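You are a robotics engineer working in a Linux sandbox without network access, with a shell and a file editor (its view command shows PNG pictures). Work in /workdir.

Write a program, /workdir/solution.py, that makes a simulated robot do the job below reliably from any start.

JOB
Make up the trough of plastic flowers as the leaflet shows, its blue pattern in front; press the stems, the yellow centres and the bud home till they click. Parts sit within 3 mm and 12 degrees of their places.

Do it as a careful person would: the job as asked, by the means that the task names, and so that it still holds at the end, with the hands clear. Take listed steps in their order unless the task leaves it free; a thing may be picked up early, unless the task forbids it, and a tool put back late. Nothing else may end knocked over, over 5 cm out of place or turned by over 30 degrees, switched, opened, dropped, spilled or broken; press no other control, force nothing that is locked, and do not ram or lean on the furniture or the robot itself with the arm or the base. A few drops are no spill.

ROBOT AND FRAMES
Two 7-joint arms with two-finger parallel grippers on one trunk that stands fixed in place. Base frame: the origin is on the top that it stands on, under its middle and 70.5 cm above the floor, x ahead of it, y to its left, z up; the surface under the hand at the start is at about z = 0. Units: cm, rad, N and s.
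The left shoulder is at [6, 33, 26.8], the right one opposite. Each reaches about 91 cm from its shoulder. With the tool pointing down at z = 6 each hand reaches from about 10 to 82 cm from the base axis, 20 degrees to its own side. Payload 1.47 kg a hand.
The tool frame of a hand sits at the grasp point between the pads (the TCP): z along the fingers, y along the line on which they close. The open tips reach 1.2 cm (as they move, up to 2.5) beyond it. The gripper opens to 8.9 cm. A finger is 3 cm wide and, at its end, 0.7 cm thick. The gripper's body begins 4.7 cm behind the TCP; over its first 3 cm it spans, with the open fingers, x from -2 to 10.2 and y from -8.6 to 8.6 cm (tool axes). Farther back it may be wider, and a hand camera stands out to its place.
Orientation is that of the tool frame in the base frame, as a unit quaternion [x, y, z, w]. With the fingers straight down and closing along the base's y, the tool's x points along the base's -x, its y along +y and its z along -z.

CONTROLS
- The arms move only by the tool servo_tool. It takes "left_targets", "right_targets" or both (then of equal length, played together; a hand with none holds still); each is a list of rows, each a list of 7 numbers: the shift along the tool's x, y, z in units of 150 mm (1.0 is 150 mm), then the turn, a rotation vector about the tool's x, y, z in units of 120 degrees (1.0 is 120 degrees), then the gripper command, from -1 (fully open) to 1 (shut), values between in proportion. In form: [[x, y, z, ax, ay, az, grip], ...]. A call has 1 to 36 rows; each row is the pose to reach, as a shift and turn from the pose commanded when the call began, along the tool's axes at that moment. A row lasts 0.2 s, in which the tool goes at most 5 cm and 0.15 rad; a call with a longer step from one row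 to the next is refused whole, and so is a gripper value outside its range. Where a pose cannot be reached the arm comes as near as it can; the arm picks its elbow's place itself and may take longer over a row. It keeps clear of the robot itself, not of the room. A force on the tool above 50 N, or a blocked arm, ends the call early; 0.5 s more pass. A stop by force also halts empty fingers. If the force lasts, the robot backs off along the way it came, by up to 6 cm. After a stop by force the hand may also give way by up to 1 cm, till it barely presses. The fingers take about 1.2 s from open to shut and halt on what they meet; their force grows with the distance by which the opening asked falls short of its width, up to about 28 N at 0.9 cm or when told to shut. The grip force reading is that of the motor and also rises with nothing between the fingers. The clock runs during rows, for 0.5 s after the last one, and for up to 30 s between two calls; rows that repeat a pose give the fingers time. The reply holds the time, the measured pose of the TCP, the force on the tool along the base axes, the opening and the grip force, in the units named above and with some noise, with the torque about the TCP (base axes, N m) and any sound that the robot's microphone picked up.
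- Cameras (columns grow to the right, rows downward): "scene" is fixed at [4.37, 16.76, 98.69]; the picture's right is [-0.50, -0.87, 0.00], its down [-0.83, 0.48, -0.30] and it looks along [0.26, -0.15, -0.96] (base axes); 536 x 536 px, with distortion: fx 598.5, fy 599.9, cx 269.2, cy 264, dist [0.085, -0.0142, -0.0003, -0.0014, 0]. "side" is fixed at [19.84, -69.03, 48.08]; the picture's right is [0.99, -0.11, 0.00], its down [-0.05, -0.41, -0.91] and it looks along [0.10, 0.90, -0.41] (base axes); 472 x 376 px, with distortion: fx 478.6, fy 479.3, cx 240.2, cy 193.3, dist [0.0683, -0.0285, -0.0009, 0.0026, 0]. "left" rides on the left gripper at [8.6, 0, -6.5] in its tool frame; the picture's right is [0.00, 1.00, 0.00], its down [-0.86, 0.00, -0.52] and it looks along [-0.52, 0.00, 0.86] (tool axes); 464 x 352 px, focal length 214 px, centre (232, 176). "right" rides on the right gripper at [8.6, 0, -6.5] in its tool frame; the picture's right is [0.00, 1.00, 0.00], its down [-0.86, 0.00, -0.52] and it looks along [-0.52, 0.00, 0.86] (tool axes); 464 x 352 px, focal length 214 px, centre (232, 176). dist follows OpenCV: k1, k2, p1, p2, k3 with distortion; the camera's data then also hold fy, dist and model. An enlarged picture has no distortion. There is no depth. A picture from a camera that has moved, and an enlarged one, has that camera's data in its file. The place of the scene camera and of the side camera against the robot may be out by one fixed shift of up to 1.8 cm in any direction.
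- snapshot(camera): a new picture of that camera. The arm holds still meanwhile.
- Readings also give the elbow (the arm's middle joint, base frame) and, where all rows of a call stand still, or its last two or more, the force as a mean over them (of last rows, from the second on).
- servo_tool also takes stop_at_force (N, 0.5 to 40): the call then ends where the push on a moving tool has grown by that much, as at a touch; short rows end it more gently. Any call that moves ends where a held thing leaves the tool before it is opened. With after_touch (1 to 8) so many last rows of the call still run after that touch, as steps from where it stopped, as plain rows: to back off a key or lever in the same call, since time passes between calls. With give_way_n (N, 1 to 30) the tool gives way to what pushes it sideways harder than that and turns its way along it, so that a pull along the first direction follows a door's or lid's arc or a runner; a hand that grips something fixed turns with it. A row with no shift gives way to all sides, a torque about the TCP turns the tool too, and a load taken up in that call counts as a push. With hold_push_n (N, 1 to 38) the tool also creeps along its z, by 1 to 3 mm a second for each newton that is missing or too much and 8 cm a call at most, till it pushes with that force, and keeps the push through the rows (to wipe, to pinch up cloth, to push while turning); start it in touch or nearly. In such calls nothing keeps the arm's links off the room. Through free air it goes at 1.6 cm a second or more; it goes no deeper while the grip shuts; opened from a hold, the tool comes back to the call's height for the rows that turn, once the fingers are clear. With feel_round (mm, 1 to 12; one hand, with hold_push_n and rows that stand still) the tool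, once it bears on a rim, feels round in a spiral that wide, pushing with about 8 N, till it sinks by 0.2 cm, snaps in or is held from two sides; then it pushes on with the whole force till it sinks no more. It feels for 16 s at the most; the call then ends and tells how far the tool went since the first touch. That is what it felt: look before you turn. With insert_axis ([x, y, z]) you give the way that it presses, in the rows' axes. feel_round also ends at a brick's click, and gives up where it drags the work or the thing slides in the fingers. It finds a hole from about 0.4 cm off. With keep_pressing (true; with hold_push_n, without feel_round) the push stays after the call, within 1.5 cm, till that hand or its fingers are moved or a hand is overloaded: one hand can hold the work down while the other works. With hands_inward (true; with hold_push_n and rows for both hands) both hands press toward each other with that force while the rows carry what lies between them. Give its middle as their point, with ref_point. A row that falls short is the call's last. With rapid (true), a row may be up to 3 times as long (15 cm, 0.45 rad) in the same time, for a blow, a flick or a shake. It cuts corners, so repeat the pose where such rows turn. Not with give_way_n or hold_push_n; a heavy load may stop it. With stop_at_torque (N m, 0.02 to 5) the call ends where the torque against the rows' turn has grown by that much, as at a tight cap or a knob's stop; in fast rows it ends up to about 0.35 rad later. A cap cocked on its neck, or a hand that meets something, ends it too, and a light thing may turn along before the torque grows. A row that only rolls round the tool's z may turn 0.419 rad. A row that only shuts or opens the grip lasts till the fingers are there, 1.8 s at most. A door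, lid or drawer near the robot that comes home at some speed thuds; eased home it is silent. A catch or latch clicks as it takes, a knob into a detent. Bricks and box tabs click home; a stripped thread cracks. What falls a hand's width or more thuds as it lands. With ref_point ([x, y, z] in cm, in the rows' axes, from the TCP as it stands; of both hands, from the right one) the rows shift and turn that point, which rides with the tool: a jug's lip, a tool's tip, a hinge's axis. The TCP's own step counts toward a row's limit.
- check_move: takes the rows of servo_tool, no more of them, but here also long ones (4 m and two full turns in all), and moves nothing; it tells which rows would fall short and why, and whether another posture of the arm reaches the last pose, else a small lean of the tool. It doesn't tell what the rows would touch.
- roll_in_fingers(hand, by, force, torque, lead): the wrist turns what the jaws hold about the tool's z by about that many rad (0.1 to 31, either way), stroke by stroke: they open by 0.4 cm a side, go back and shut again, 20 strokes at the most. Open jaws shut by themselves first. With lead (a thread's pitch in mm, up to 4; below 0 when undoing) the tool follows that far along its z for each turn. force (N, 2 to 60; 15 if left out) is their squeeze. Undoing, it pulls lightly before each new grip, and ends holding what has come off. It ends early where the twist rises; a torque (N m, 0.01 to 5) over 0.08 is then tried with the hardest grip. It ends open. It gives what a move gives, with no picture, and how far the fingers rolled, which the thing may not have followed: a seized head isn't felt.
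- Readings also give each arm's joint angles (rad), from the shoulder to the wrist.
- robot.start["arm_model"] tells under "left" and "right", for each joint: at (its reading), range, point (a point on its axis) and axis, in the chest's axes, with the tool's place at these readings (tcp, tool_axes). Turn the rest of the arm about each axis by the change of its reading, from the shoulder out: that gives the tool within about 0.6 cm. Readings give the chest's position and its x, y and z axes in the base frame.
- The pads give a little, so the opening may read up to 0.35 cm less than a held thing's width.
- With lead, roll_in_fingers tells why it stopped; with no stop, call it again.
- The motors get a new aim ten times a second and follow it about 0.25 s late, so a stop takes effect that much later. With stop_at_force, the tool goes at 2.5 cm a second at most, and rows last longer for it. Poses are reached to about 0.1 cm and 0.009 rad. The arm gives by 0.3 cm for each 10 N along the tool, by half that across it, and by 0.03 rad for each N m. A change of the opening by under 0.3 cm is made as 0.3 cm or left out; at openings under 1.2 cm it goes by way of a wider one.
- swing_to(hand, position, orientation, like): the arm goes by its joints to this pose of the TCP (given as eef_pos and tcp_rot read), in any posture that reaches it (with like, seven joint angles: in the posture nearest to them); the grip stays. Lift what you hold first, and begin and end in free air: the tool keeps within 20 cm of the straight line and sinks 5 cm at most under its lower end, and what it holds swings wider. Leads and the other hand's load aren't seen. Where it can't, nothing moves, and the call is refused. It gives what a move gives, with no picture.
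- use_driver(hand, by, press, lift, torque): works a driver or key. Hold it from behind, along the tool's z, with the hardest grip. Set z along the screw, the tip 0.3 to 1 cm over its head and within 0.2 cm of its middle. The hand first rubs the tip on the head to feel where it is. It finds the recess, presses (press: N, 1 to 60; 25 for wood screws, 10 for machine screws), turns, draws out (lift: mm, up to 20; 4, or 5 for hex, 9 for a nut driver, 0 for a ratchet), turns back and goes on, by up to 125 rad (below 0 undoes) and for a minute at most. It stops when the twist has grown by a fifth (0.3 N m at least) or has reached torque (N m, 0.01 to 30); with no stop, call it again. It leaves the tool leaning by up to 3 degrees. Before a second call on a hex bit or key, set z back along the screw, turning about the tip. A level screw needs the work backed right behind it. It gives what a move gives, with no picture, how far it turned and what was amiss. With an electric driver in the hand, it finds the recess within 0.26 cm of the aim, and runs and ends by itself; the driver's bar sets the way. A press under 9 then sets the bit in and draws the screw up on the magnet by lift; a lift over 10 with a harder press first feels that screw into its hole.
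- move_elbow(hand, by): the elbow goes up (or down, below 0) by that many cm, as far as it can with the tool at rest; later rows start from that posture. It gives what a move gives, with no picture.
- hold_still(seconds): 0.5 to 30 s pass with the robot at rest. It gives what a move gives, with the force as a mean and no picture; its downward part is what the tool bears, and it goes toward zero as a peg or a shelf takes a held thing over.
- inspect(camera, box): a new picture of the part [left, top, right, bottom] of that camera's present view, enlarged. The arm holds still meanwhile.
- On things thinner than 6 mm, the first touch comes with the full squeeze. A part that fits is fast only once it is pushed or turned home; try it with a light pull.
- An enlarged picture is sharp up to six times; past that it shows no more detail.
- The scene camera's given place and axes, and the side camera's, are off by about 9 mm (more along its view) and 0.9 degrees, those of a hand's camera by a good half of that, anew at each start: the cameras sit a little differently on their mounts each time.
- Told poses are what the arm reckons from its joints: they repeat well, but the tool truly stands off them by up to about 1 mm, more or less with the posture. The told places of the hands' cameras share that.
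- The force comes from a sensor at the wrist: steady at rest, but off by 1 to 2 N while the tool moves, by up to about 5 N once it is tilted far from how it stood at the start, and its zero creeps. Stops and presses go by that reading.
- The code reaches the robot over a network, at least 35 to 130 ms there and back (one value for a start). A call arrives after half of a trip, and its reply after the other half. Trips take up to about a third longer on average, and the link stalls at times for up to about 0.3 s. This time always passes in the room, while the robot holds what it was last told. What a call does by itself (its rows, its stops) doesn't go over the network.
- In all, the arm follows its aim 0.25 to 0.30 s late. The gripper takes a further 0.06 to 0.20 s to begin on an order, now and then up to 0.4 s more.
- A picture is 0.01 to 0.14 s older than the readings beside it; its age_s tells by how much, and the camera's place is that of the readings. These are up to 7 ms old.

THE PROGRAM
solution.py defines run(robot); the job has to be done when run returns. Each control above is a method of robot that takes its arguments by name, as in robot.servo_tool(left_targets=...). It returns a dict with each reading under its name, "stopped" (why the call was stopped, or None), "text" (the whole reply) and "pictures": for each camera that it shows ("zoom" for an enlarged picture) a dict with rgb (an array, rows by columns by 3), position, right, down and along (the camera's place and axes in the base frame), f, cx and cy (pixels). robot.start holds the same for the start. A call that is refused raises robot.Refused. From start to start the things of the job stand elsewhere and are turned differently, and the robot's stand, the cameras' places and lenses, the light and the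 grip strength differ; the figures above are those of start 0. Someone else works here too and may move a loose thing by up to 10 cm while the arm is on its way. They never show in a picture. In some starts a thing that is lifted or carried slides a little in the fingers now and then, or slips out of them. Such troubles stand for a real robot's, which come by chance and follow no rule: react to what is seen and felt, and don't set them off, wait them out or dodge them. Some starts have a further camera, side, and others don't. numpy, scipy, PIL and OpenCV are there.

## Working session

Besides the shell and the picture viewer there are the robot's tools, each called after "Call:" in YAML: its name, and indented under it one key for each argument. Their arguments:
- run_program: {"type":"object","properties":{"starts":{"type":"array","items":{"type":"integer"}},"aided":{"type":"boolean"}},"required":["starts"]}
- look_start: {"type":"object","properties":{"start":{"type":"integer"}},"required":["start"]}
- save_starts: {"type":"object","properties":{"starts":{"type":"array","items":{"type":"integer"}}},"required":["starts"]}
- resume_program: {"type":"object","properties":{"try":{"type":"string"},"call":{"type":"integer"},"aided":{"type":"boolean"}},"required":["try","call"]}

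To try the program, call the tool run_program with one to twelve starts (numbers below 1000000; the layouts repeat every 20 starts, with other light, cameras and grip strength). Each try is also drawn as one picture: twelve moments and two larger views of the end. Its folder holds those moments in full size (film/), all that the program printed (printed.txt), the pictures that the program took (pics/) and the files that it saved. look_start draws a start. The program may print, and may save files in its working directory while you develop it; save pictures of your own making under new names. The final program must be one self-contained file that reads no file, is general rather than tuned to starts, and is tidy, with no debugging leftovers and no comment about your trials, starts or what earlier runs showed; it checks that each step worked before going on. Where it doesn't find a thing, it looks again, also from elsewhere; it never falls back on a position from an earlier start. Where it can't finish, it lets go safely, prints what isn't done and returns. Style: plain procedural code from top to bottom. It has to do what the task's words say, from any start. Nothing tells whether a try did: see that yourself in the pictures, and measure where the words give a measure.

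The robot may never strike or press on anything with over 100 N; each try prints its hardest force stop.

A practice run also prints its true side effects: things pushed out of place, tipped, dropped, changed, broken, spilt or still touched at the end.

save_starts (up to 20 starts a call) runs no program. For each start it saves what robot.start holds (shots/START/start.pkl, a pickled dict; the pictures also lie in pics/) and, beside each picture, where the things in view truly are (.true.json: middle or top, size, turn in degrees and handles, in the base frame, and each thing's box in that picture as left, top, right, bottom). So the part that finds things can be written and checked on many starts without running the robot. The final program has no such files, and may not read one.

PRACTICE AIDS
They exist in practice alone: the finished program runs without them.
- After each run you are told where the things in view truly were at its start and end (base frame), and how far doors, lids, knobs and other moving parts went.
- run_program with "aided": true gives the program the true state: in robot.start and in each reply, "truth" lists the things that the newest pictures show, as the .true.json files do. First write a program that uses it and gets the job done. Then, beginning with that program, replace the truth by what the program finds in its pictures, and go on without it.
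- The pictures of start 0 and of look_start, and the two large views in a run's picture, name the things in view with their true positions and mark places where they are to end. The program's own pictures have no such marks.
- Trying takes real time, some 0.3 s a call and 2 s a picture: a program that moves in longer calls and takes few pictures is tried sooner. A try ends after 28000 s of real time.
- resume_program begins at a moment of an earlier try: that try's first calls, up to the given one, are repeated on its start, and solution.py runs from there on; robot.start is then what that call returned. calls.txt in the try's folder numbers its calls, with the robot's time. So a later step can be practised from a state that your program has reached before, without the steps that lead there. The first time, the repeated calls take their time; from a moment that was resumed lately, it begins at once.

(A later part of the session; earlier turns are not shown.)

```bash
cd /workdir; cat src/50_survey.py src/55_find.py
```

```text
# ---------------------------------------------------------------- finding the bench and the trough

def level_grid(middle, half, step, height):
    x, y = np.meshgrid(*(m + step * np.arange(-round(h / step), round(h / step) + 1) for m, h in zip(middle, half)), indexing='ij')
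    return np.stack([x, y, np.full(x.shape, float(height))], -1)


def votes(view, colour, grid, others=(), zones=()):
    """For each point of a grid: 1 where the view shows the colour, -1 where not, 0 where hidden."""
    return (2 * sample(likeness(view, colour), pixels(view, grid)[0]) - 1) * in_sight(view, grid, others, zones)


def best_match(grid, layers, reach, yaws):
    """The level pose at which patterns, functions of x and y, best match their maps of votes."""
    step = grid[1, 0, 0] - grid[0, 0, 0]
    patch = level_grid((0, 0), (reach, reach), step, 0)
    best = (-np.inf, None)
    for yaw in yaws:
        x, y, _ = np.moveaxis(carry(turned('z', -yaw), patch), -1, 0)
        score = sum(cv2.filter2D(found.astype(np.float32), -1, pattern(x, y).astype(np.float32), borderType=cv2.BORDER_CONSTANT)
                    for found, pattern in layers) * step ** 2
        if score.max() > best[0]:
            best = score.max(), frame(grid.reshape(-1, 3)[score.argmax()]) @ turned('z', yaw)
    return best


def find_bench(views):
    """The bench frame, from the wooden board's outline."""
    grid = level_grid((38, 10), (40, 65), 0.7, BOARD_TOP)
    wood = sum(votes(view, 'wood', grid) + 0.5 * sum(votes(view, colour, grid) + in_sight(view, grid) for colour in COLOURS)
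               for view in views)

    def board(x, y):
        out = np.maximum(abs(x - 3) - 14.5, abs(y) - 27)
        return np.where(out < 0, np.where(out > -3, 1, 0.3), np.where(out < 3, -1, 0))

    score, pose = best_match(grid, [(np.clip(wood, -1, 1), board)], 37, range(-20, 21, 2))
    if score < 350:
        raise Trouble('the board was not found')
    return shifted(pose, -BOARD_TOP * UP)


def find_trough(views, others=()):
    """The trough's pose to about half a centimetre, from its rim and the rings round its holes."""
    grid = level_grid(NOW['bench'][:2, 3], (28, 36), 0.25, BOARD_TOP + SOIL)
    zones = on_bench(FURNITURE)
    wood = sum(votes(view, 'wood', grid + 0.3 * UP, others, zones) for view in views) / len(views)
    dark = sum(votes(view, 'dark', grid, others, zones) for view in views) / len(views)

    def rim(x, y):
        out = np.maximum(abs(x) - 10.58, abs(y) - 3.92)
        return np.where(abs(out) < 0.22, -1.0, 0) + np.where((out < -0.5) & (out > -1.4), 0.5, 0)

    def rings(x, y):
        near = np.min([np.hypot(x - a, y - b) for a, b, _ in HOLES], axis=0)
        return np.where(near < 0.7, 2.0, 0) - np.where((near > 1) & (near < 1.4), 1.0, 0)

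    score, pose = best_match(grid, [(wood, rim), (dark, rings)], 12, range(0, 360, 3))
    return shifted(pose, -SOIL * UP), score


def ring_spots(view, trough):
    """For each empty hole that the view shows, its number and its place in the picture."""
    radius = np.linalg.norm(level_grid((0, 0), (1.1, 1.1), 0.02, 0), axis=2)
    pattern = np.interp(radius, [0.48, 0.56, 0.6, 0.66, 0.76, 0.84], [0.3, 0.75, 0.75, 0.45, 0.45, 1]).astype(np.float32)
    found = []
    for k, hole in enumerate(carry(trough, HOLES)):
        grid = level_grid(hole[:2], (2.6, 2.6), 0.02, hole[2])
        light = sample(view['smooth'].mean(2), pixels(view, grid)[0])
        light = np.clip(light, 0.3 * np.median(light), 1.15 * np.median(light))
        score = cv2.matchTemplate(light, pattern, cv2.TM_CCOEFF_NORMED)
        middle = grid[55:-55, 55:-55].reshape(-1, 3)[score.argmax()]
        if score.max() > 0.85 and in_sight(view, level_grid(middle[:2], (1, 1), 1, hole[2])).all():
            found.append((k, pixels(view, middle)[0]))
    return found


def measure_mount(hand, ring_views, finger_views):
    """Find how the camera truly sits on the hand; returns the trough's pose as this hand sees it.

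    The rings, seen from places that differ by shifts alone, tell how the camera is turned;
    its own finger pads tell how it is shifted.
    """
    arm = ARMS[hand]
    guess = find_trough(ring_views)[0]
    seen = [(view, k, spot) for view in ring_views for k, spot in ring_spots(view, guess)]
    if len(seen) < 8:
        raise Trouble('the holes of the trough were not found')
    shift = np.zeros(3)

    def misses(x):
        arm['mount'] = nudged(frame(shift), np.r_[0, 0, 0, x[:3]])
        trough = nudged(guess, x[3:])
        return np.r_[np.ravel([(pixels(view, carry(trough, HOLES[k]))[0] - spot) / view['f'] * 3000 for view, k, spot in seen]),
                     x[:3] / 0.01, x[6:8] / 0.003]

    least_squares(misses, np.zeros(9), loss='cauchy')
    brightest = dict(in_tool(finger_views[0]), smooth=np.max([view['smooth'] for view in finger_views], axis=0), maps={})
    form = pads(brightest['gap'])
    pose, share = max((fit(form, 'dark', frame(depth * LENS[:3, 2]), [brightest], doubt=(2, 2, 2, 0.01, 0.01, 0.01),
                           reaches=(reach, reach, 0.5, 0.4, 0.3, 0.2, 0.1, 0.06), fingers=False)
                       for depth in np.linspace(-2.1, 2.1, 7) for reach in (0.6, 1.3)), key=lambda result: result[1])
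    if share < 0.5:
        raise Trouble(f'the {hand} camera does not make out its fingers')
    shift = -pose[:3, 3] @ LENS[:3, :3]
    solved = least_squares(misses, np.zeros(9), loss='cauchy').x
    misses(solved)
    return nudged(guess, solved[3:])


def lookout(hand, x, y, height=38.):
    """The tool pose from which the camera looks down on this place of the bench."""
    axes = downward(205 if hand == 'left' else 170, 18)
    return shifted(axes, carry(NOW['bench'], [x, y, height]) - carry(axes, LENS[:3, 3]))


def half_of_bench(hand, x):
    """Corners of the patch that a hand's camera searches from the lookouts at this x."""
    y = 15 if hand == 'left' else -15
    return carry(NOW['bench'], [[x + a, y + b, 0] for a in (-13, 15) for b in (-18, 18)])


def go_to_lookouts(hand):
    """Bring the hand to the first of four lookouts over its half of the bench, and list them."""
    side = 1 if hand == 'left' else -1
    for aside in (0, 6, 12, 18):
        places = [(x, side * (y + aside)) for x, y in ((-9, 2), (-9, 15), (7, 15), (7, 2))]
        goals = best_postures(hand, [lookout(hand, x, y) for x, y in places], surroundings(hand, all_but()))[0]
        if len(goals):
            swing(hand, goals)
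            return places
    raise Trouble(f'the {hand} hand cannot get over the bench')


def get_ready():
    """Find the bench, lift the hands clear, and measure each camera's seat while looking round."""
    start = NOW['read']
    read_arms(start)
    for hand in HANDS:
        ARMS[hand]['cast'] = colour_cast(start['pictures'][hand]['rgb'])
        ARMS[hand]['view'] = as_view(start['pictures'][hand], hand)
    NOW['bench'] = find_bench([as_view(start['pictures']['scene'])] + [ARMS[hand]['view'] for hand in HANDS])
    NOW['unknown'] = [(frame([3, 0, 0]), (18, 27, 10)), (frame([13.5, 0, 0]), (5, 14, 22))]
    for hand, place in zip(HANDS, ([22, 52, 55], [28, -38, 42])):
        slide(hand, (50 - tool(hand)[2, 3]) * UP, pace=2)
        ARMS[hand]['park'] = best_postures(hand, [shifted(downward(150), place)], surroundings(hand, []))[0][0]
    views, wholes = [], []
    for hand, other in (('right', 'left'), ('left', 'right')):
        park(other)
        places = go_to_lookouts(hand)
        order('hold_still', seconds=0.5)
        picture = order('snapshot', camera=hand)['pictures'][hand]
        ARMS[hand]['cast'] = colour_cast(picture['rgb'])
        wholes.append(as_view(picture, hand))
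        NOW['bench'] = find_bench(wholes)
        trough = find_trough(wholes)[0]
        set_gap(hand, 5)
        ring_views, finger_views = [], []
        for x, y in places:
            glide(hand, lookout(hand, x, y))
            views.append(look(hand, half_of_bench(hand, x), 0))
            ring_views.append(look(hand, carry(trough, HOLES), 4))
            finger_views.append(look(hand, carry(tool(hand), [[1.5, 3.5, 2.4], [1.5, -3.5, 2.4], [-1.5, 0, 2.4]]), 0.8))
        trough = measure_mount(hand, ring_views, finger_views)
        print(hand, LENS[:3, :3] @ ARMS[hand]['mount'][:3, 3], np.degrees(Rotation.from_matrix(ARMS[hand]['mount'][:3, :3]).as_rotvec()), trough[:3, 3], heading(trough))
    board, share = fit(SHAPES['board'], 'wood', NOW['bench'], views + wholes, doubt=(2, 2, 0.01, 0.01, 0.01, 3),
                       reaches=(2, 1.5, 1, 0.6, 0.4))
    NOW['bench'] = board
    return views, trough


# ---------------------------------------------------------------- finding the parts

PARTS = ([(kind, 'green') for kind in RODS + ('leaf', 'calyx') * 3] + [('centre', 'yellow')] * 3
         + [(kind, colour) for kind in ('large', 'small') for colour in ('red', 'pink', 'orange')])
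TOPS = dict(rack=(2, 9.5, 3), trough=(10.75, 4.1, SOIL))


def ground(points, inset=0.25):
    """Height of the table, the board, the rack or the soil under each point."""
    tops = on_bench([BOARD]) + [(thing['pose'], TOPS[thing['kind']]) for thing in all_but() if thing['kind'] in TOPS]
    height = np.zeros(points.shape[:-1])
    for pose, (x, y, z) in tops:
        height = np.maximum(height, (abs(carry(inv(pose), points)[..., :2]) < [x - inset, y - inset]).all(-1) * (pose[2, 3] + z))
    return height


def resting(kind, pose):
    cloud = carry(pose, SHAPES[kind]['cloud'])
    return shifted(pose, (ground(cloud) - cloud[:, 2]).max() * UP)


def middle_of(thing):
    return carry(thing['pose'], SHAPES[thing['kind']]['middle'])


def attitudes(kind, upright):
    """Ways in which a part may lie, as rotations."""
    period = SHAPES[kind]['period']
    slopes = [90] if kind in RODS else [0] if upright else [0, 18, 36, 54, 72, 90, 108, 126, 144, 162, 180]
    step = 4 if kind in RODS else 20
    angles = [(turn, slope, spin - turn * (period != ROUND)) for slope in slopes
              for turn in np.linspace(0, 360, max(1, round(360 / step * np.sin(np.radians(slope)))), endpoint=False)
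              for spin in np.linspace(0, period, round(period / 15), endpoint=False)]
    return Rotation.from_euler('ZYZ', angles, degrees=True).as_matrix()


def likely_poses(kind, colour, place, views, others, axes, count):
    """Of these attitudes, resting near the place, the few whose silhouettes best cover the colour."""
    form, cell = SHAPES[kind], 0.2
    reach = 0.7 * form['radius'] + 0.3
    shifts = level_grid((0, 0), (reach, reach), max(cell, reach / 14), 0).reshape(-1, 3)
    clouds = np.einsum('hij,nj->hni', axes, form['cloud'] - form['middle']) + [*place[:2], 0]
    heights = (ground(clouds[:, ::3], 0.6) - clouds[:, ::3, 2]).max(1)
    clouds[..., 2] += heights[:, None]
    middle = np.r_[place[:2], np.median(heights)]
    inner, outer = int((form['radius'] + 0.8) / cell), int(1.45 * reach / cell) + 1
    score = np.zeros((len(axes), len(shifts)), np.float32)
    for view in views:
        lens = eye(view)[:3, 3]
        sight, span = unit(middle - lens), np.linalg.norm(middle - lens)
        across = unit(np.cross(sight, eye(view)[:3, 0]))
        plane = np.array([across, np.cross(sight, across)])
        grid = middle + level_grid((0, 0), [(inner + outer) * cell] * 2, cell, 0)[..., :2] @ plane
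        windows = np.lib.stride_tricks.sliding_window_view(votes(view, colour, grid, others), [2 * inner + 1] * 2)
        windows = windows[tuple(np.round(shifts @ plane.T / cell).astype(int).T + outer)].reshape(len(shifts), -1)
        cells = (clouds - lens) @ plane.T * (span / cell / ((clouds - lens) @ sight))[..., None]
        cells = np.clip(np.round(cells).astype(int) + inner, 1, 2 * inner - 1)
        masks = np.zeros((len(axes), 2 * inner + 1, 2 * inner + 1), np.uint8)
        masks[np.arange(len(axes))[:, None], cells[..., 0], cells[..., 1]] = 1
        masks = cv2.morphologyEx(masks.reshape(-1, 2 * inner + 1), cv2.MORPH_CLOSE, np.ones((2, 2)), anchor=(0, 0))
        score += masks.reshape(len(axes), -1).astype(np.float32) @ windows.T.astype(np.float32)
    chosen = []
    for k in np.argsort(-score.max(1)):
        if all(axes[k, :, 2] @ axes[j, :, 2] < 0.87 for j in chosen):
            chosen.append(k)
        if len(chosen) == count:
            break
    return [frame(np.r_[place[:2], heights[k]] + shifts[score[k].argmax()], axes[k]) @ frame(-form['middle']) for k in chosen]


def settled(kind, colour, pose, views, others):
    """Fit a loose part, and keep it to what it rests on; returns its pose and how well it fits."""
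    form = SHAPES[kind]
    pose, share = fit(form, colour, pose, views, others, doubt=(0.5, 0.5, 0.5, 15, 15, 15), reaches=(0.5, 0.4, 0.3, 0.2, 0.12))
    middle = carry(pose, form['middle'])
    if form['period'] == ROUND:
        pose = frame(middle) @ turned('z', np.degrees(np.arctan2(pose[1, 2], pose[0, 2]))) @ turned('y', tilt(pose)) @ frame(-form['middle'])
    flat = frame(middle) @ turned('z', heading(pose)) @ frame(-form['middle'])
    if tilt(pose) < 9 and abs(resting(kind, flat)[2, 3] - flat[2, 3]) < 0.4:
        level, found = fit(form, colour, resting(kind, flat), views, others, doubt=(0.5, 0.5, 0.02, 0.5, 0.5, 15), reaches=(0.3, 0.2, 0.12))
        if found > share - 0.08:
            return level, found + 0.04
    hover = pose[2, 3] - resting(kind, pose)[2, 3]
    return shifted(pose, -hover * UP * (abs(hover) < 0.25)), share - 0.25 * np.clip(abs(hover) - 0.25, 0, 1)


def without(views, colour, *ignored):
    """The views made blind to known things of this colour, and the points of all that may hide a part."""
    things = all_but(*ignored) + [ARMS[hand]['load'] for hand in HANDS if ARMS[hand]['load'] is not None]
    things = [thing for thing in things if not any(thing is other for other in ignored)]
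    return [blind_to(view, [thing for thing in things if thing['colour'] == colour]) for view in views], points_of(things)


def identify(kinds, colour, place, views, others):
    """Which of these kinds lies near the place, how, and how well that fits."""
    near = level_grid(place[:2], (2, 2), 0.5, place[2])
    seen = [in_sight(view, near, others).mean() * (view['f'] / pixels(view, place)[1]) ** 0.3 for view in views]
    views = [views[k] for k in np.argsort(seen)[::-1][:4] if seen[k] > 0.5 * max(seen)]
    others = others[np.linalg.norm(others[:, :2] - place[:2], axis=1) < 6 + others[:, 2]]
    best = (None, None, 0.)
    for upright in (True, False):
        for kind in kinds:
            if upright and kind in RODS + ('centre',):
                continue
            for guess in likely_poses(kind, colour, place, views[:3], others, attitudes(kind, upright), 5):
                best = max(best, (kind, *settled(kind, colour, guess, views, others)), key=lambda result: result[2])
        if best[2] > 0.85 and tilt(best[1]) < 2:
            break
    return best


def missing():
    wanted = list(PARTS)
    for thing in THINGS:
        if (thing['kind'], thing['colour']) in wanted:
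            wanted.remove((thing['kind'], thing['colour']))
    return wanted


def find_parts(views):
    """Search the views for the parts whose places are not known, and add them to the things."""
    grid = level_grid(carry(NOW['bench'], [0, 0, 0])[:2], (26, 38), 0.25, 0)
    grid[..., 2] = ground(grid) + 0.9
    for colour in COLOURS:
        if not any(own == colour for _, own in missing()):
            continue
        blind, others = without(views, colour)
        ballots = np.array([votes(view, colour, grid, others, on_bench(FURNITURE)) for view in blind])
        share = ndimage.gaussian_filter(np.maximum(ballots, 0).sum(0) / (abs(ballots).sum(0) + 0.5), 2)
        for _ in range(14):
            kinds = sorted({kind for kind, own in missing() if own == colour})
            if not kinds or share.max() < 0.25:
                break
            place = grid.reshape(-1, 3)[share.argmax()]
            for _ in range(4):
                weights = share ** 2 * (np.linalg.norm(grid[..., :2] - place[:2], axis=2) < 2.5)
                place = np.tensordot(weights, grid, 2) / weights.sum()
            kind, pose, found = identify(kinds, colour, place, blind, others)
            spent = np.array([place, grid.reshape(-1, 3)[share.argmax()]])
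            if found > 0.55:
                THINGS.append(dict(kind=kind, colour=colour, pose=pose, share=found))
                spent = np.vstack([spent, points_of(THINGS[-1:])[:-1]])
                blind, others = without(views, colour)
            share[cKDTree(spent[:, :2]).query(grid[..., :2], distance_upper_bound=1.0)[0] < 1] = 0


def find_rods(views):
    """Find the stems and the bud where they stand, tell them by their heights, and place their rack."""
    grid = level_grid(carry(NOW['bench'], [3, 0, 0])[:2], (16, 28), 0.2, 0)
    score = ndimage.gaussian_filter(sum(votes(view, 'green', grid + z * UP) for view in views for z in range(5, 13)), 1)
    places, heights, fits = [], np.arange(9, 21, 0.25), []
    for _ in RODS:
        place = grid.reshape(-1, 3)[score.argmax()]
        if score.max() < 12:
            raise Trouble('the stems were not all found in their rack')
        score[np.linalg.norm(grid - place, axis=2) < 3] = 0
        green = sum(votes(view, 'green', place + heights[None, :, None] * UP)[0] for view in views)
        fits.append([green[heights < BOARD_TOP + SHAPES[kind]['points'][:, 2].max()].sum() for kind in RODS])
        places.append(place + BOARD_TOP * UP)
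    for slot, k in zip(*linear_sum_assignment(fits, maximize=True)):
        pose, share = fit(SHAPES[RODS[k]], 'green', frame(places[slot]), views, doubt=(0.3, 0.3, 0.03, 0.5, 0.5, 0.01), reaches=(0.4, 0.3, 0.2))
        THINGS.append(dict(kind=RODS[k], colour='green', pose=pose, share=share))
    along = np.linalg.svd(places - np.mean(places, axis=0))[2][0]
    THINGS.append(dict(kind='rack', colour='wood', pose=frame(np.mean(places, axis=0)) @ turned('z', np.degrees(np.arctan2(-along[0], along[1])))))
```

```bash
cd /workdir; cat dev/lib.py dev/det.py dev/log.py dev/mkx.sh dev/t9.py dev/mock.py dev/ml.py
```

```text
import sys,os,pickle,json,time
os.chdir('/workdir')
def load_src(*names):
    for n in names: exec(compile(open(f'src/{n}.py').read(),n,'exec'),globals())
import glob
load_src(*[os.path.basename(f)[:-3] for f in sorted(glob.glob('src/*.py'))])
np.set_printoptions(suppress=True,linewidth=200,precision=3)
CAL={'left':([-0.137,0.599,-0.192],[-0.289,0.195,-0.317]),'right':([-0.548,0.447,0.88],[-0.203,-0.086,-0.054])}
def setup(n=0):
    st=pickle.load(open(f'shots/{n}/start.pkl','rb'));NOW['read']=st;read_arms(st)
    for h in HANDS:
        ARMS[h]['cast']=colour_cast(st['pictures'][h]['rgb'])
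        if n==0: ARMS[h]['mount']=frame(LENS[:3,:3].T@CAL[h][0],Rotation.from_rotvec(np.radians(CAL[h][1])).as_matrix())
    return st
def V(d):
    if 'rgb' not in d: d['rgb']=cv2.imdecode(d['jpg'],1)
    NOW['read']=d['read'];return as_view(d,d['hand'])
def draw(view,form,pose,colour=None,others=(),k=1.0,gam=0.8,text=''):
    im=(255*(np.clip(view['smooth'][:,:,::-1],0,255)/255)**gam).astype(np.uint8);im=cv2.resize(im,None,fx=k,fy=k,interpolation=cv2.INTER_CUBIC)
    pts=carry(pose,outline(view,form,pose,600)[0])
    if len(pts):
        fr=in_sight(view,pts,others)
        for u,f in zip(pixels(view,pts)[0],fr): cv2.circle(im,tuple(np.round(((u+.5)*k-.5)*8).astype(int).tolist()),4,(255,255,255) if f else (255,0,0),-1,cv2.LINE_AA,3)
    cv2.putText(im,text,(3,14),0,0.5,(0,255,255),1)
    return im
def sheet(ims,cols,out='dev/v.png'):
    H=max(i.shape[0] for i in ims);W=max(i.shape[1] for i in ims)
    ims=[np.pad(i,((0,H-i.shape[0]),(0,W-i.shape[1]),(0,0))) for i in ims]
    while len(ims)%cols: ims.append(ims[0]*0)
    cv2.imwrite(out,np.vstack([np.hstack(ims[j:j+cols]) for j in range(0,len(ims),cols)]))
def ps(p): return f"{p[:3,3]} tilt {tilt(p):.1f} hd {heading(p):.1f}"
def truth(n):
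    d={}
    for f in glob.glob(f'shots/{n}/pics/*.true.json'):
        for t in json.load(open(f))['things']: d[(t['name'],tuple(t['centre']))]=t
    return list(d.values())
def true_bench(n):
    t=[t for t in truth(n) if t['name']=='long green stem'][0]['centre'];return np.array([t[0]-13.5,t[1]+2.5])
def setup(n=0):
    st=pickle.load(open(f'shots/{n}/start.pkl','rb'));NOW['read']=st;read_arms(st);NOW['bench']=frame([*true_bench(n),0])
    for h in HANDS:
        ARMS[h]['cast']=colour_cast(st['pictures'][h]['rgb']);ARMS[h]['view']=as_view(st['pictures'][h],h)
        if n==0: ARMS[h]['mount']=frame(LENS[:3,:3].T@MIX[h][0],Rotation.from_rotvec(np.radians(MIX[h][1])).as_matrix())
    return st
MIX={'left':([-0.094,0.567,-0.048],[-0.402,0.253,-0.485]),'right':([-0.517,0.302,0.951],[-0.248,0.145,0.015])}
def survey_log(n):
    setup(n%20);L=pickle.load(open(sorted(glob.glob(f'runs/01[789]_start{n}/log.pkl'))[-1],'rb'))
    for h in HANDS: ARMS[h]['mount'],ARMS[h]['cast']=L[-1][h]
    vs=[V(d) for d in L[:-1]];NOW['unknown']=[]
    return vs,[vs[k] for k in(1,4,6,8,12,15,17,19)]
exec(open('/workdir/dev/lib.py').read())
def match(n,t):
    c=middle_of(t);T=[u for u in truth(n%20) if t['kind'] in u['name'] and np.linalg.norm(np.array(u['centre'])-c)<2.5]
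    if not T: return '?'
    u=T[0];return f"d{(c-u['centre']).round(1)} T{u['tilt']} dyaw {wrapped(heading(t['pose'])-u['yaw'],SHAPES[t['kind']]['period']):.0f}"
if __name__=='__main__':
  ims=[]
  for n in map(int,sys.argv[1:]):
    THINGS.clear();vs,sv=survey_log(n);t0=time.time()
    for h,r,f in(('right',(2,5,7,9),(3,10)),('left',(13,16,18,20),(14,21))):
        if n==38 or h=='left': g=measure_mount(h,[vs[k] for k in r],[vs[k] for k in f])
    THINGS.append(dict(kind='trough',colour='grey',pose=g));t0=time.time()
    find_rods(sv+[vs[0],vs[11]]);t1=time.time();find_parts(sv);print('==',n,round(t1-t0),round(time.time()-t1),'missing',missing(),'rack',ps(THINGS[5]['pose']))
    for t in THINGS[1:]:
        if 'share' in t and (t['share']<.8 or tilt(t['pose'])>3 or os.environ.get('ALL')): print(' ',t['kind'],t['colour'],middle_of(t).round(1),f"T{tilt(t['pose']):.0f} s{t['share']:.2f}",match(n,t))
    for k in(4,15):
        v=vs[k];im=draw(v,SHAPES['rack'],THINGS[5]['pose'],k=2,text=str(n))
        for t in THINGS[1:]:
            for u in pixels(v,carry(t['pose'],outline(v,SHAPES[t['kind']],t['pose'],80)[0]))[0]: cv2.circle(im,tuple(np.round((u+.5)*2-.5).astype(int).tolist()),1,(255,255,255),-1)
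        ims.append(im)
  sheet(ims[:4],2)

import pickle,time
LOG=[];_order=order
def order(control,**a):
    r=_order(control,**a)
    if control in('snapshot','inspect'):
        d=dict(list(r['pictures'].values())[0] if control=='snapshot' else r['pictures']['zoom']);d['tag']=NOW.get('tag','');d['hand']=a['camera']
        d['read']={k:v for k,v in NOW['read'].items() if k not in('pictures','text','truth','arm_model')}
        d['jpg']=cv2.imencode('.jpg',d.pop('rgb'),[1,97,cv2.IMWRITE_JPEG_SAMPLING_FACTOR,cv2.IMWRITE_JPEG_SAMPLING_FACTOR_444])[1];LOG.append(d)
    return r
def dump(): pickle.dump(LOG,open('log.pkl','wb'))
def attempt(f,*a,**k):
    try: f(*a,**k);return True
    except Trouble as e: print('FAIL',str(e)[:200])
def brief(tag,hand):
    r=NOW['read'];extra=[l for l in r['text'].split('\n') if l and not l.startswith(('left_','right_','chest','time','left joints','right joints','stopped in'))]
    print(tag,round(r['time'],1),np.array(r[hand+'_eef_pos']),'F',np.array(r[hand+'_contact_force']),'gap',round(r[hand+'_finger_gap'],2),r[hand+'_grasp_force'],(r['stopped'] or '')[:40],extra or '')
def watch(hand,P,dist,yaw,lean,up=-8.):
    R=downward(yaw,lean);a=np.radians(31.2+up);pose=shifted(R,np.array(P)-carry(R,[8.6,0,-6.5]+dist*np.array([-np.sin(a),0,np.cos(a)])))
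    if hand_room([pose],carried_balls(hand),surroundings(hand,all_but()))[0]<1: raise Trouble('no room')
    go_to(hand,[pose])
np.set_printoptions(suppress=True,linewidth=200,precision=2)
#!/bin/bash
cd /workdir; cat src/*.py dev/log.py dev/$1.py > solution.py; python -m py_compile solution.py
def run(robot):
    NOW.update(robot=robot,read=robot.start,settled=True)
    try:
        NOW['tag']='survey'
        get_ready();print('time',NOW['read']['time'],NOW['bench'][:2,3],heading(NOW['bench']))
    finally:
        LOG.append({h:(ARMS[h]['mount'],ARMS[h]['cast']) for h in HANDS});dump()
"""Kinematic stand-in with a flat-colour renderer, for dry runs: mock.py start [seed]"""
import sys,pickle,runpy,numpy as np,os,glob,json,cv2,time
from scipy.spatial.transform import Rotation as Rot
os.chdir('/workdir')
G=runpy.run_path(os.environ.get('SOL','solution.py'))['run'].__globals__
for k in 'frame turned shifted inv carry unit tilt heading SHAPES LENS postures tip_reach pads brick lathe HOLES hand_balls apart PIN wrapped'.split(): globals()[k]=G[k]
N=int(sys.argv[1]);rng=np.random.default_rng(int(sys.argv[2]) if len(sys.argv)>2 else N)
st=pickle.load(open(f'shots/{N}/start.pkl','rb'))
T={}
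for f in glob.glob(f'shots/{N}/pics/*.true.json'):
    for t in json.load(open(f))['things']: T[(t['name'],tuple(t['centre']))]=t
T=list(T.values());c=[t for t in T if t['name']=='long green stem'][0]['centre'];B=frame([c[0]-13.5,c[1]+2.5,0])
RGB=dict(green=(70,135,60),red=(190,45,45),pink=(215,100,160),orange=(225,120,40),yellow=(225,195,50),white=(215,215,210),wood=(175,152,112),dark=(40,42,40),table=(48,56,52))
def ground(P):
    q=carry(inv(B),P);return np.where((abs(q[...,0]-3)<14.5)&(abs(q[...,1])<27),.8,0)
def rest(kind,pose):
    P=carry(pose,SHAPES[kind]['cloud']);return shifted(pose,[0,0,(ground(P)-P[:,2]).max()])
W=[]
def add(kind,colour,pose): W.append(dict(kind=kind,colour=colour,pose=pose));return W[-1]
add('rack','wood',B@frame([13.5,0,.8]))
for k,y in(('medium',7.5),('short',2.5),('long',-2.5),('bud',-7.5)): add(k,'green',B@frame([13.5,y,.8]))
for t in T:
    n=t['name'];kind=[k for k in('trough','leaf','calyx','large','small','centre','stem') if k in n][0]
    if kind=='stem': continue
    col=[k for k in('red','pink','orange','yellow','white') if k in n] or ['green']
    s=-1 if t['centre'][0]<B[0,3] else 1
    R=turned('y',s*t['tilt'])@turned('z',t['yaw']) if kind!='centre' else turned('z',t['yaw'])@turned('y',90)
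    if kind=='leaf' and t['tilt']: R=turned('z',t['yaw'])@turned('x',t['tilt'])
    w=add(kind,col[0],rest(kind,frame(t['centre'])@R@frame(-SHAPES[kind]['middle'])))
    if kind=='trough': TR=w
EXTRA=pickle.load(open('dev/extra.pkl','rb')).get(N,[]) if os.path.exists('dev/extra.pkl') else []
for P in EXTRA: add('centre','yellow',P)
while sum(w['kind']=='centre' for w in W)<3:
    p=np.r_[B[:2,3]+rng.uniform([-16,-15],[-7,18]),1]
    pts=np.vstack([carry(w['pose'],SHAPES[w['kind']]['cloud']) for w in W])
    if np.linalg.norm(pts[:,:2]-p[:2],axis=1).min()>2 and np.hypot(p[0]-6,p[1]-33)>10 and p[0]>11 and abs(p[0]-B[0,3]+11.5)>1.2: add('centre','yellow',rest('centre',frame(p)@turned('z',rng.uniform(0,360))@turned('y',90)@frame([0,0,-1])))
def tris(pieces,size=9):
    t=np.vstack([p[f] for p,f in pieces]);out=[]
    while len(t):
        l=np.linalg.norm(t-np.roll(t,1,1),axis=2);k=l.argmax(1);ar=np.linalg.norm(np.cross(t[:,1]-t[:,0],t[:,2]-t[:,0]),axis=1);big=(l.max(1)>size)
        out.append(t[~big&(ar>1e-5)]);t=t[big&(ar>1e-3)];k=k[big&(ar>1e-3)];i=np.arange(len(t));a,b,c=t[i,k],t[i,k-1],t[i,k-2];m=(a+b)/2
        t=np.r_[np.stack([a,m,c],1),np.stack([m,b,c],1)]
    return np.vstack(out)
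MESH={k:[(tris(v['pieces'],2.5),None,0)] for k,v in SHAPES.items() if k not in('trough','board')}
MESH['rack']=[(tris(brick(2,9.5,0,3),2),None,-1)]
tt=tris(SHAPES['trough']['pieces'],2);soil=abs(tt[:,:,2]-6.2).max(1)<.01
MESH['trough']=[(tt[~soil],None,-.5),(tt[soil],'wood',-1.2)]+[(tris(lathe([(.01,0),(.8,0)]))+h,'dark',.2) for h in HOLES]
MESH['bud'].append((tris(lathe([(0.42,15.7),(0.85,16.2),(0.95,16.9),(0.8,17.7),(0.2,18.7),(0.01,18.7)])),'white',0))
MOUNT={h:frame(rng.normal(0,.35,3),Rot.from_rotvec(rng.normal(0,.005,3)).as_matrix()) for h in('left','right')}
class Mock:
    Refused=type('Refused',(Exception,),{})
    def __init__(s):
        s.start=st;s.r={k:v for k,v in st.items() if k not in('pictures','arm_model')};s.held={'left':None,'right':None};s.pics=0;s.calls=0
        s.P={h:frame(st[h+'_eef_pos'],Rot.from_quat(st[h+'_tcp_rot']).as_matrix()) for h in s.held};s.cmd=dict(s.P);s.gap={h:8.87 for h in s.held};s.F={h:0 for h in s.held};s.warned=set()
    def reply(s,stopped=None,text=''):
        s.calls+=1;r=dict(s.r,stopped=stopped,text=text)
        for h,P in s.P.items():
            r[h+'_eef_pos']=list(P[:3,3].round(2));r[h+'_tcp_rot']=list(Rot.from_matrix(P[:3,:3]).as_quat().round(3));r[h+'_finger_gap']=s.gap[h];r[h+'_contact_force']=[0,0,s.F[h]];r[h+'_grasp_force']=20. if s.held[h] else 0.1
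        return r
    def warn(s,t):
        if t[:30] not in s.warned: s.warned.add(t[:30]);print('   MOCK',round(s.r['time']),t)
    def put(s,h,P,like):
        Q=postures(h,P,960)
        if not len(Q): s.warn(f'UNREACHABLE {h} {P[:3,3]}');return
        q=Q[np.argmin(((Q-like)**2).sum(1))];s.r[h+'_joint angles']=list(q);s.P[h]=P
        if abs(q-like).max()>.7: s.warn(f'JUMP {h} {P[:3,3]}')
        if s.held[h]: s.held[h]['pose']=P@s.held[h]['g']
    def swing_to(s,hand,position,orientation,like=None):
        s.cmd[hand]=frame(position,Rot.from_quat(orientation).as_matrix());s.put(hand,s.cmd[hand],np.array(like));s.r['time']+=3
        w=s.held[hand]
        if w and rng.random()<float(os.environ.get('SLIP',0)):
            s.held[hand]=None;s.gap[hand]=.1;R=[turned('z',0),turned('x',180)][rng.random()<float(os.environ.get('FLIP',0))] if w['kind'] in('leaf','calyx','large','small') else turned('y',90)
            while 1:
                w['pose']=rest(w['kind'],frame(np.r_[B[:2,3]+rng.uniform([-14,-22],[14,22]),1])@turned('z',rng.uniform(0,360))@R@frame(-SHAPES[w['kind']]['middle']))
                if G['cKDTree'](s.pts(w)[:,:2]).query(carry(w['pose'],SHAPES[w['kind']]['cloud'])[:,:2])[0].min()>.3: break
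            print('   MOCK slip',w['kind'],w['pose'][:3,3],round(tilt(w['pose'])))
        return s.reply()
    def pts(s,*but): return np.vstack([carry(w['pose'],SHAPES[w['kind']]['cloud']) for w in W if not any(w is b for b in but)])
    def floor(s,w,pose):
        """height of the origin at which w comes to rest straight below, and what it sits on"""
        k=w['kind'];o=pose[:3,3]
        if tilt(pose)<8:
            if k in('short','medium','long','bud'):
                for hole in carry(TR['pose'],HOLES):
                    if np.linalg.norm(hole[:2]-o[:2])<.2: return hole[2]-2.5+(0 if w.get('snapped') else .14),'hole'
            for u in W:
                if u['kind'] in('short','medium','long') and u is not w and tilt(u['pose'])<8 and k!='trough':
                    d=np.linalg.norm(u['pose'][:2,3]-o[:2]);top=u['pose'][2,3]+SHAPES[u['kind']]['height']
                    if d<.14 or (d<.4 and o[2]<top-.3):
                        if k=='leaf': return u['pose'][2,3]+4.1,u
                        return top-PIN+dict(calyx=0,large=1.16,small=1.76,centre=2.36 if w.get('snapped') else 2.5)[k],u
                    if d<.9 and o[2]>top-.3: return top,'pin top'
        return rest(k,pose)[2,3],None
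    def depth(s,h,P):
        w=s.held[h]
        if w: pose=P@w['g'];return s.floor(w,pose)[0]-pose[2,3],w
        if s.gap[h]<.3:
            tip=carry(P,[0,0,tip_reach(0)])
            for u in W:
                if u['kind'] in('short','medium','long','bud','centre') and tilt(u['pose'])<8 and np.linalg.norm(u['pose'][:2,3]-tip[:2])<.8 and 0<u['pose'][2,3]+SHAPES[u['kind']]['height']-tip[2]<4 and not(u['kind']!='centre' and any(v['kind']=='centre' and np.linalg.norm(v['pose'][:2,3]-tip[:2])<.8 for v in W)): return u['pose'][2,3]+SHAPES[u['kind']]['height']-tip[2],u
        return -1,None
    def servo_tool(s,left_targets=None,right_targets=None,stop_at_force=None,**kw):
        stopped=None;text=''
        for h,rows in(('left',left_targets),('right',right_targets)):
            if rows is None: continue
            assert 1<=len(rows)<=36
            P0=s.cmd[h];last=np.zeros(7);F0=s.F[h]
            for row in map(np.array,rows):
                assert np.linalg.norm((row-last)[:3])*15<=5.001 and np.linalg.norm((row-last)[3:6])*2.0944<=0.15 and abs(row[6])<=1;last=row
                P=s.cmd[h]=P0@frame(row[:3]*15,Rot.from_rotvec(row[3:6]*2.0944).as_matrix());s.r['time']+=.2
                d,w=s.depth(h,P)
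                if d*13>float(os.environ.get('SNAP',20)) and not w.get('snapped') and s.floor(w,w['pose'])[1] is not None and w['kind'] in('short','medium','long','bud','centre'):
                    w['snapped']=True;text='heard: snap'
                    if not s.held[h]: w['pose']=shifted(w['pose'],[0,0,-.14])
                    d,w=s.depth(h,P)
                s.F[h]=max(d,0)*13;s.put(h,shifted(P,[0,0,max(d,0)]),np.array(s.r[h+'_joint angles']))
                if stop_at_force and s.F[h]-F0>stop_at_force: stopped='the force';break
            want=min((1-row[6])*4.45,8.87);w=s.held[h]
            if w and want>s.gap[h]+.05:
                s.held[h]=None;z,on=s.floor(w,w['pose']);fall=w['pose'][2,3]-z;w['pose']=shifted(w['pose'],[0,0,-fall]);s.F[h]=0;s.cmd[h]=s.P[h]
                if on is None and tilt(w['pose'])<40 and w['kind'] in('leaf','calyx','large','small'): w['pose']=rest(w['kind'],frame(w['pose'][:3,3])@turned('z',heading(w['pose'])))
                if fall>3.2 or on=='pin top': s.warn(f"DROP {w['kind']} {fall:.1f} {on if not isinstance(on,dict) else ''}")
                w=None
            if not w:
                for u in W:
                    q=carry(inv(s.P[h])@u['pose'],SHAPES[u['kind']]['cloud']);tip=tip_reach(want)
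                    q=q[(abs(q[:,0])<1.45)&(q[:,2]<tip-.1)&(q[:,2]>tip-4)&(abs(q[:,1])<s.gap[h]/2+.1)]
                    if len(q)>3 and np.ptp(q[:,1])>want and want<s.gap[h]:
                        u['g']=shifted(inv(s.P[h])@u['pose'],[0,-(q[:,1].max()+q[:,1].min())/2,0]);s.held[h]=u;u['pose']=s.P[h]@u['g'];want=np.ptp(q[:,1]);break
                s.gap[h]=want
            b=hand_balls(s.gap[h]);p=carry(s.P[h],b[:,:3]);room=min((G['cKDTree'](s.pts(s.held[h])).query(p)[0]-b[:,3]).min(),(p[:,2]-b[:,3]-ground(p)).min())
            if room<-.08 and s.gap[h]>.3: s.warn(f'TOUCH {h} {s.P[h][:3,3]} {room:.2f}')
            s.r['time']+=.5
        return s.reply(stopped,text)
    def hold_still(s,seconds): s.r['time']+=seconds;return s.reply()
    def render(s,h,box):
        s.pics+=1;k=min(464/(box[2]-box[0]),352/(box[3]-box[1]));size=(round((box[2]-box[0])*k),round((box[3]-box[1])*k));f=213.5*k;c=(np.array([232,176])-box[:2])*k
        told=s.P[h]@LENS;E=inv(told@MOUNT[h]);im=np.full((size[1]*2,size[0]*2,3),RGB['table'],np.uint8)
        def paint(items):
            t=np.vstack([i[0] for i in items]);col=np.vstack([np.tile(RGB[i[1]],(len(i[0]),1)) for i in items]);bias=np.concatenate([np.full(len(i[0]),i[2]) for i in items])
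            n=unit(np.cross(t[:,1]-t[:,0],t[:,2]-t[:,0]));col=col*(.65+.35*abs(n[:,2:]));q=carry(E,t);ok=q[:,:,2].min(1)>1;q,col,bias=q[ok],col[ok],bias[ok]
            u=(q[:,:,:2]/q[:,:,2:]*f+c)*2-.5;ok=(u.max(1)>0).all(1)&(u.min(1)<np.array(size)*2).all(1);d=np.linalg.norm(q.mean(1),axis=1)-bias
            u=np.round(np.clip(u,-1e5,1e5)*16).astype(np.int32)
            for i in np.flatnonzero(ok)[np.argsort(-d[ok])]: cv2.fillConvexPoly(im,u[i],col[i].tolist(),shift=4)
        paint([(carry(B,BT),'wood',0)])
        paint([(carry(w['pose'],t),c_ or w['colour'],b) for w in W for t,c_,b in MESH[w['kind']]]+[(carry(s.P[h],tris(pads(s.gap[h])['pieces'],1.5)),'dark',0)])
        im=cv2.GaussianBlur(cv2.resize(im,size,interpolation=cv2.INTER_AREA).astype(np.float32),(0,0),.6)+rng.normal(0,2,(*size[::-1],3))
        im=np.clip(im,0,255).astype(np.uint8)
        if os.environ.get('PICS'): cv2.imwrite(f'/tmp/mock_{s.pics:03d}.png',im[:,:,::-1])
        return dict(rgb=im,position=told[:3,3],right=told[:3,0],down=told[:3,1],along=told[:3,2],f=f,cx=c[0],cy=c[1])
    def inspect(s,camera,box):
        assert 0<=box[0]<box[2]<=464 and 0<=box[1]<box[3]<=352,box
        return dict(pictures=dict(zoom=s.render(camera,box)))
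    def snapshot(s,camera): return dict(pictures={camera:s.render(camera,[0,0,464,352]) if camera in s.P else st['pictures'][camera]})
BT=tris(SHAPES['board']['pieces'],8)
for h in MOUNT: print('   MOCK mount',h,LENS[:3,:3]@MOUNT[h][:3,3],np.degrees(Rot.from_matrix(MOUNT[h][:3,:3]).as_rotvec()))
os.chdir('/tmp');m=Mock();t=time.time();G['run'](m)
bad=0
for w in W:
    if w['kind'] in('rack','trough'): continue
    z,on=m.floor(w,w['pose']);rel=inv(TR['pose'])@w['pose'];spin=wrapped(heading(rel)-60*(w['kind']=='leaf'),SHAPES[w['kind']]['period'])
    if on is None or abs(z-w['pose'][2,3])>.05 or abs(spin)>8 or (SHAPES[w['kind']]['period']==15 and not w.get('snapped')): bad+=1;print('   MOCK not home',w['kind'],w['colour'],rel[:3,3],round(spin))
print(f'MOCK start {N}: {bad} bad, robot time {m.r["time"]:.0f}, pics {m.pics}, calls {m.calls}, cpu {time.time()-t:.0f}, trough {TR["pose"][:3,3]} {heading(TR["pose"]):.0f}')
import sys,re,pickle,cv2,numpy as np
# usage: ml.py log.pkl regex out cols scale
L=pickle.load(open(sys.argv[1],'rb')); pat=sys.argv[2]; out=sys.argv[3]; cols=int(sys.argv[4]); sc=float(sys.argv[5])
gam=float(sys.argv[6]) if len(sys.argv)>6 else 1
ims=[]
for i,d in enumerate(L):
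    if not re.match(pat,d['tag']): continue
    if 'rgb' not in d: d['rgb']=cv2.imdecode(d['jpg'],1)
    im=(255*(d['rgb'][:,:,::-1]/255.)**gam).astype(np.uint8)
    im=cv2.resize(im,None,fx=sc,fy=sc,interpolation=cv2.INTER_CUBIC if sc>1 else cv2.INTER_AREA)
    cv2.putText(im,f"{i} {d['tag']}",(3,14),0,0.5,(0,255,255),1); ims.append(im)
H=max(i.shape[0] for i in ims);W=max(i.shape[1] for i in ims)
ims=[np.pad(i,((0,H-i.shape[0]),(0,W-i.shape[1]),(0,0))) for i in ims]
while len(ims)%cols: ims.append(ims[0]*0)
cv2.imwrite(out,np.vstack([np.hstack(ims[j:j+cols]) for j in range(0,len(ims),cols)]))
```

View /workdir/start0/pics/000_scene.png

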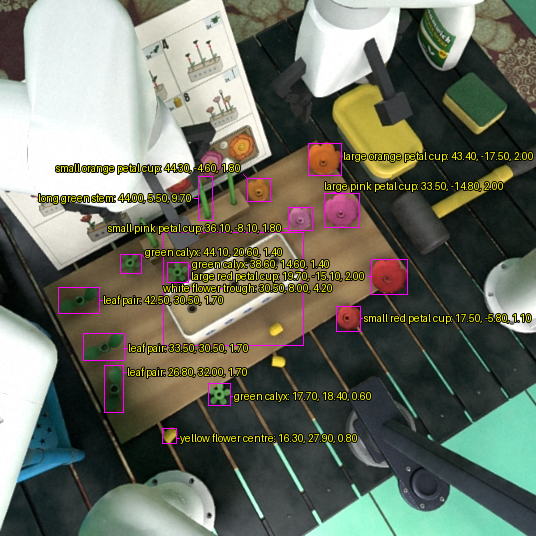

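```bash
cd /workdir; time python dev/det.py 21 22 24 35 38 2>&1 | tail -70
```

```text
== 21 3 7 missing [('centre', 'yellow'), ('centre', 'yellow')] rack [43.95 18.05  0.8 ] tilt 0.0 hd -0.7
  short green [44.  20.6  6.7] T0 s0.68 d[-0.   0.1 -0. ] T0 dyaw 0
  long green [44.  15.6  9.7] T0 s0.68 d[-0.   0.1  0. ] T0 dyaw 0
  medium green [43.9 10.6  8.2] T1 s0.57 ?
  bud green [44.1 25.5 10.1] T0 s0.43 ?
  small red [17.5  6.2  0.8] T16 s0.89 d[ 0.   0.  -0.3] T16 dyaw 2
  centre yellow [17.  36.8  0.8] T88 s0.98 d[0.2 0.1 0. ] T90 dyaw -1
== 22 3 6 missing [] rack [43.9  18.05  0.8 ] tilt 0.0 hd 0.0
  short green [44.  20.5  6.7] T0 s0.76 d[ 0.  0. -0.] T0 dyaw -0
  long green [44.  15.6  9.7] T0 s0.79 d[ 0.   0.1 -0. ] T0 dyaw 0
  bud green [44.  25.5 10.1] T0 s0.49 ?
  medium green [44.  10.6  8.2] T1 s0.56 ?
  centre yellow [26.7 30.9  1.6] T90 s0.99 ?
  centre yellow [20.4 35.2  1.6] T90 s0.77 ?
  centre yellow [23.2 10.9  2.1] T39 s0.67 d[-0.1  0.2  0.5] T90 dyaw -5
== 24 3 6 missing [] rack [38.9 23.   0.8] tilt 0.0 hd 0.0
  short green [39.  25.5  6.7] T0 s0.71 d[-0.  0. -0.] T0 dyaw 0
  long green [39.  20.5  9.7] T0 s0.78 d[ 0. -0. -0.] T0 dyaw 0
  bud green [38.9 30.6 10.1] T0 s0.52 ?
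  medium green [39.  15.5  8.2] T1 s0.66 ?
  centre yellow [25.2 36.3  1.8] T80 s0.86 ?
  centre yellow [16.7 35.8  1.7] T86 s0.97 d[-0.1  0.   0.1] T90 dyaw 1
  centre yellow [15.4 14.9  1.4] T75 s0.80 ?
== 35 3 13 missing [('leaf', 'green'), ('calyx', 'green'), ('centre', 'yellow')] rack [38.9  8.   0.8] tilt 0.0 hd 0.0
  short green [39.  10.5  6.7] T0 s0.72 d[-0.  0. -0.] T0 dyaw 0
  long green [39.   5.5  9.7] T0 s0.78 d[ 0. -0. -0.] T0 dyaw 0
  medium green [39.   0.5  8.2] T1 s0.58 ?
  bud green [39.  15.5 10.1] T0 s0.52 ?
  centre yellow [17.9  2.6  1.6] T88 s0.88 ?
  centre yellow [23.9 24.3  1.6] T88 s0.82 d[-0.  0.  0.] T90 dyaw 1
== 38 3 7 missing [('centre', 'yellow')] rack [43.9 22.9  0.8] tilt 0.0 hd 180.0
  long green [44.  20.5  9.7] T1 s0.75 d[ 0. -0. -0.] T0 dyaw -0
  short green [44.  25.4  6.7] T0 s0.66 d[-0.  -0.1 -0. ] T0 dyaw 0
  bud green [43.9 30.4 10.1] T1 s0.49 ?
  medium green [44.  15.4  8.2] T0 s0.56 ?
  centre yellow [19.6 18.3  1.6] T90 s0.97 ?
  centre yellow [17.6 10.9  0.9] T82 s1.00 ?
real	1m6.978s
user	1m22.584s
sys	0m0.192s
```

```bash
cd /workdir; python dev/det.py 21 35 >/dev/null 2>&1
```

```text
(no output)
```

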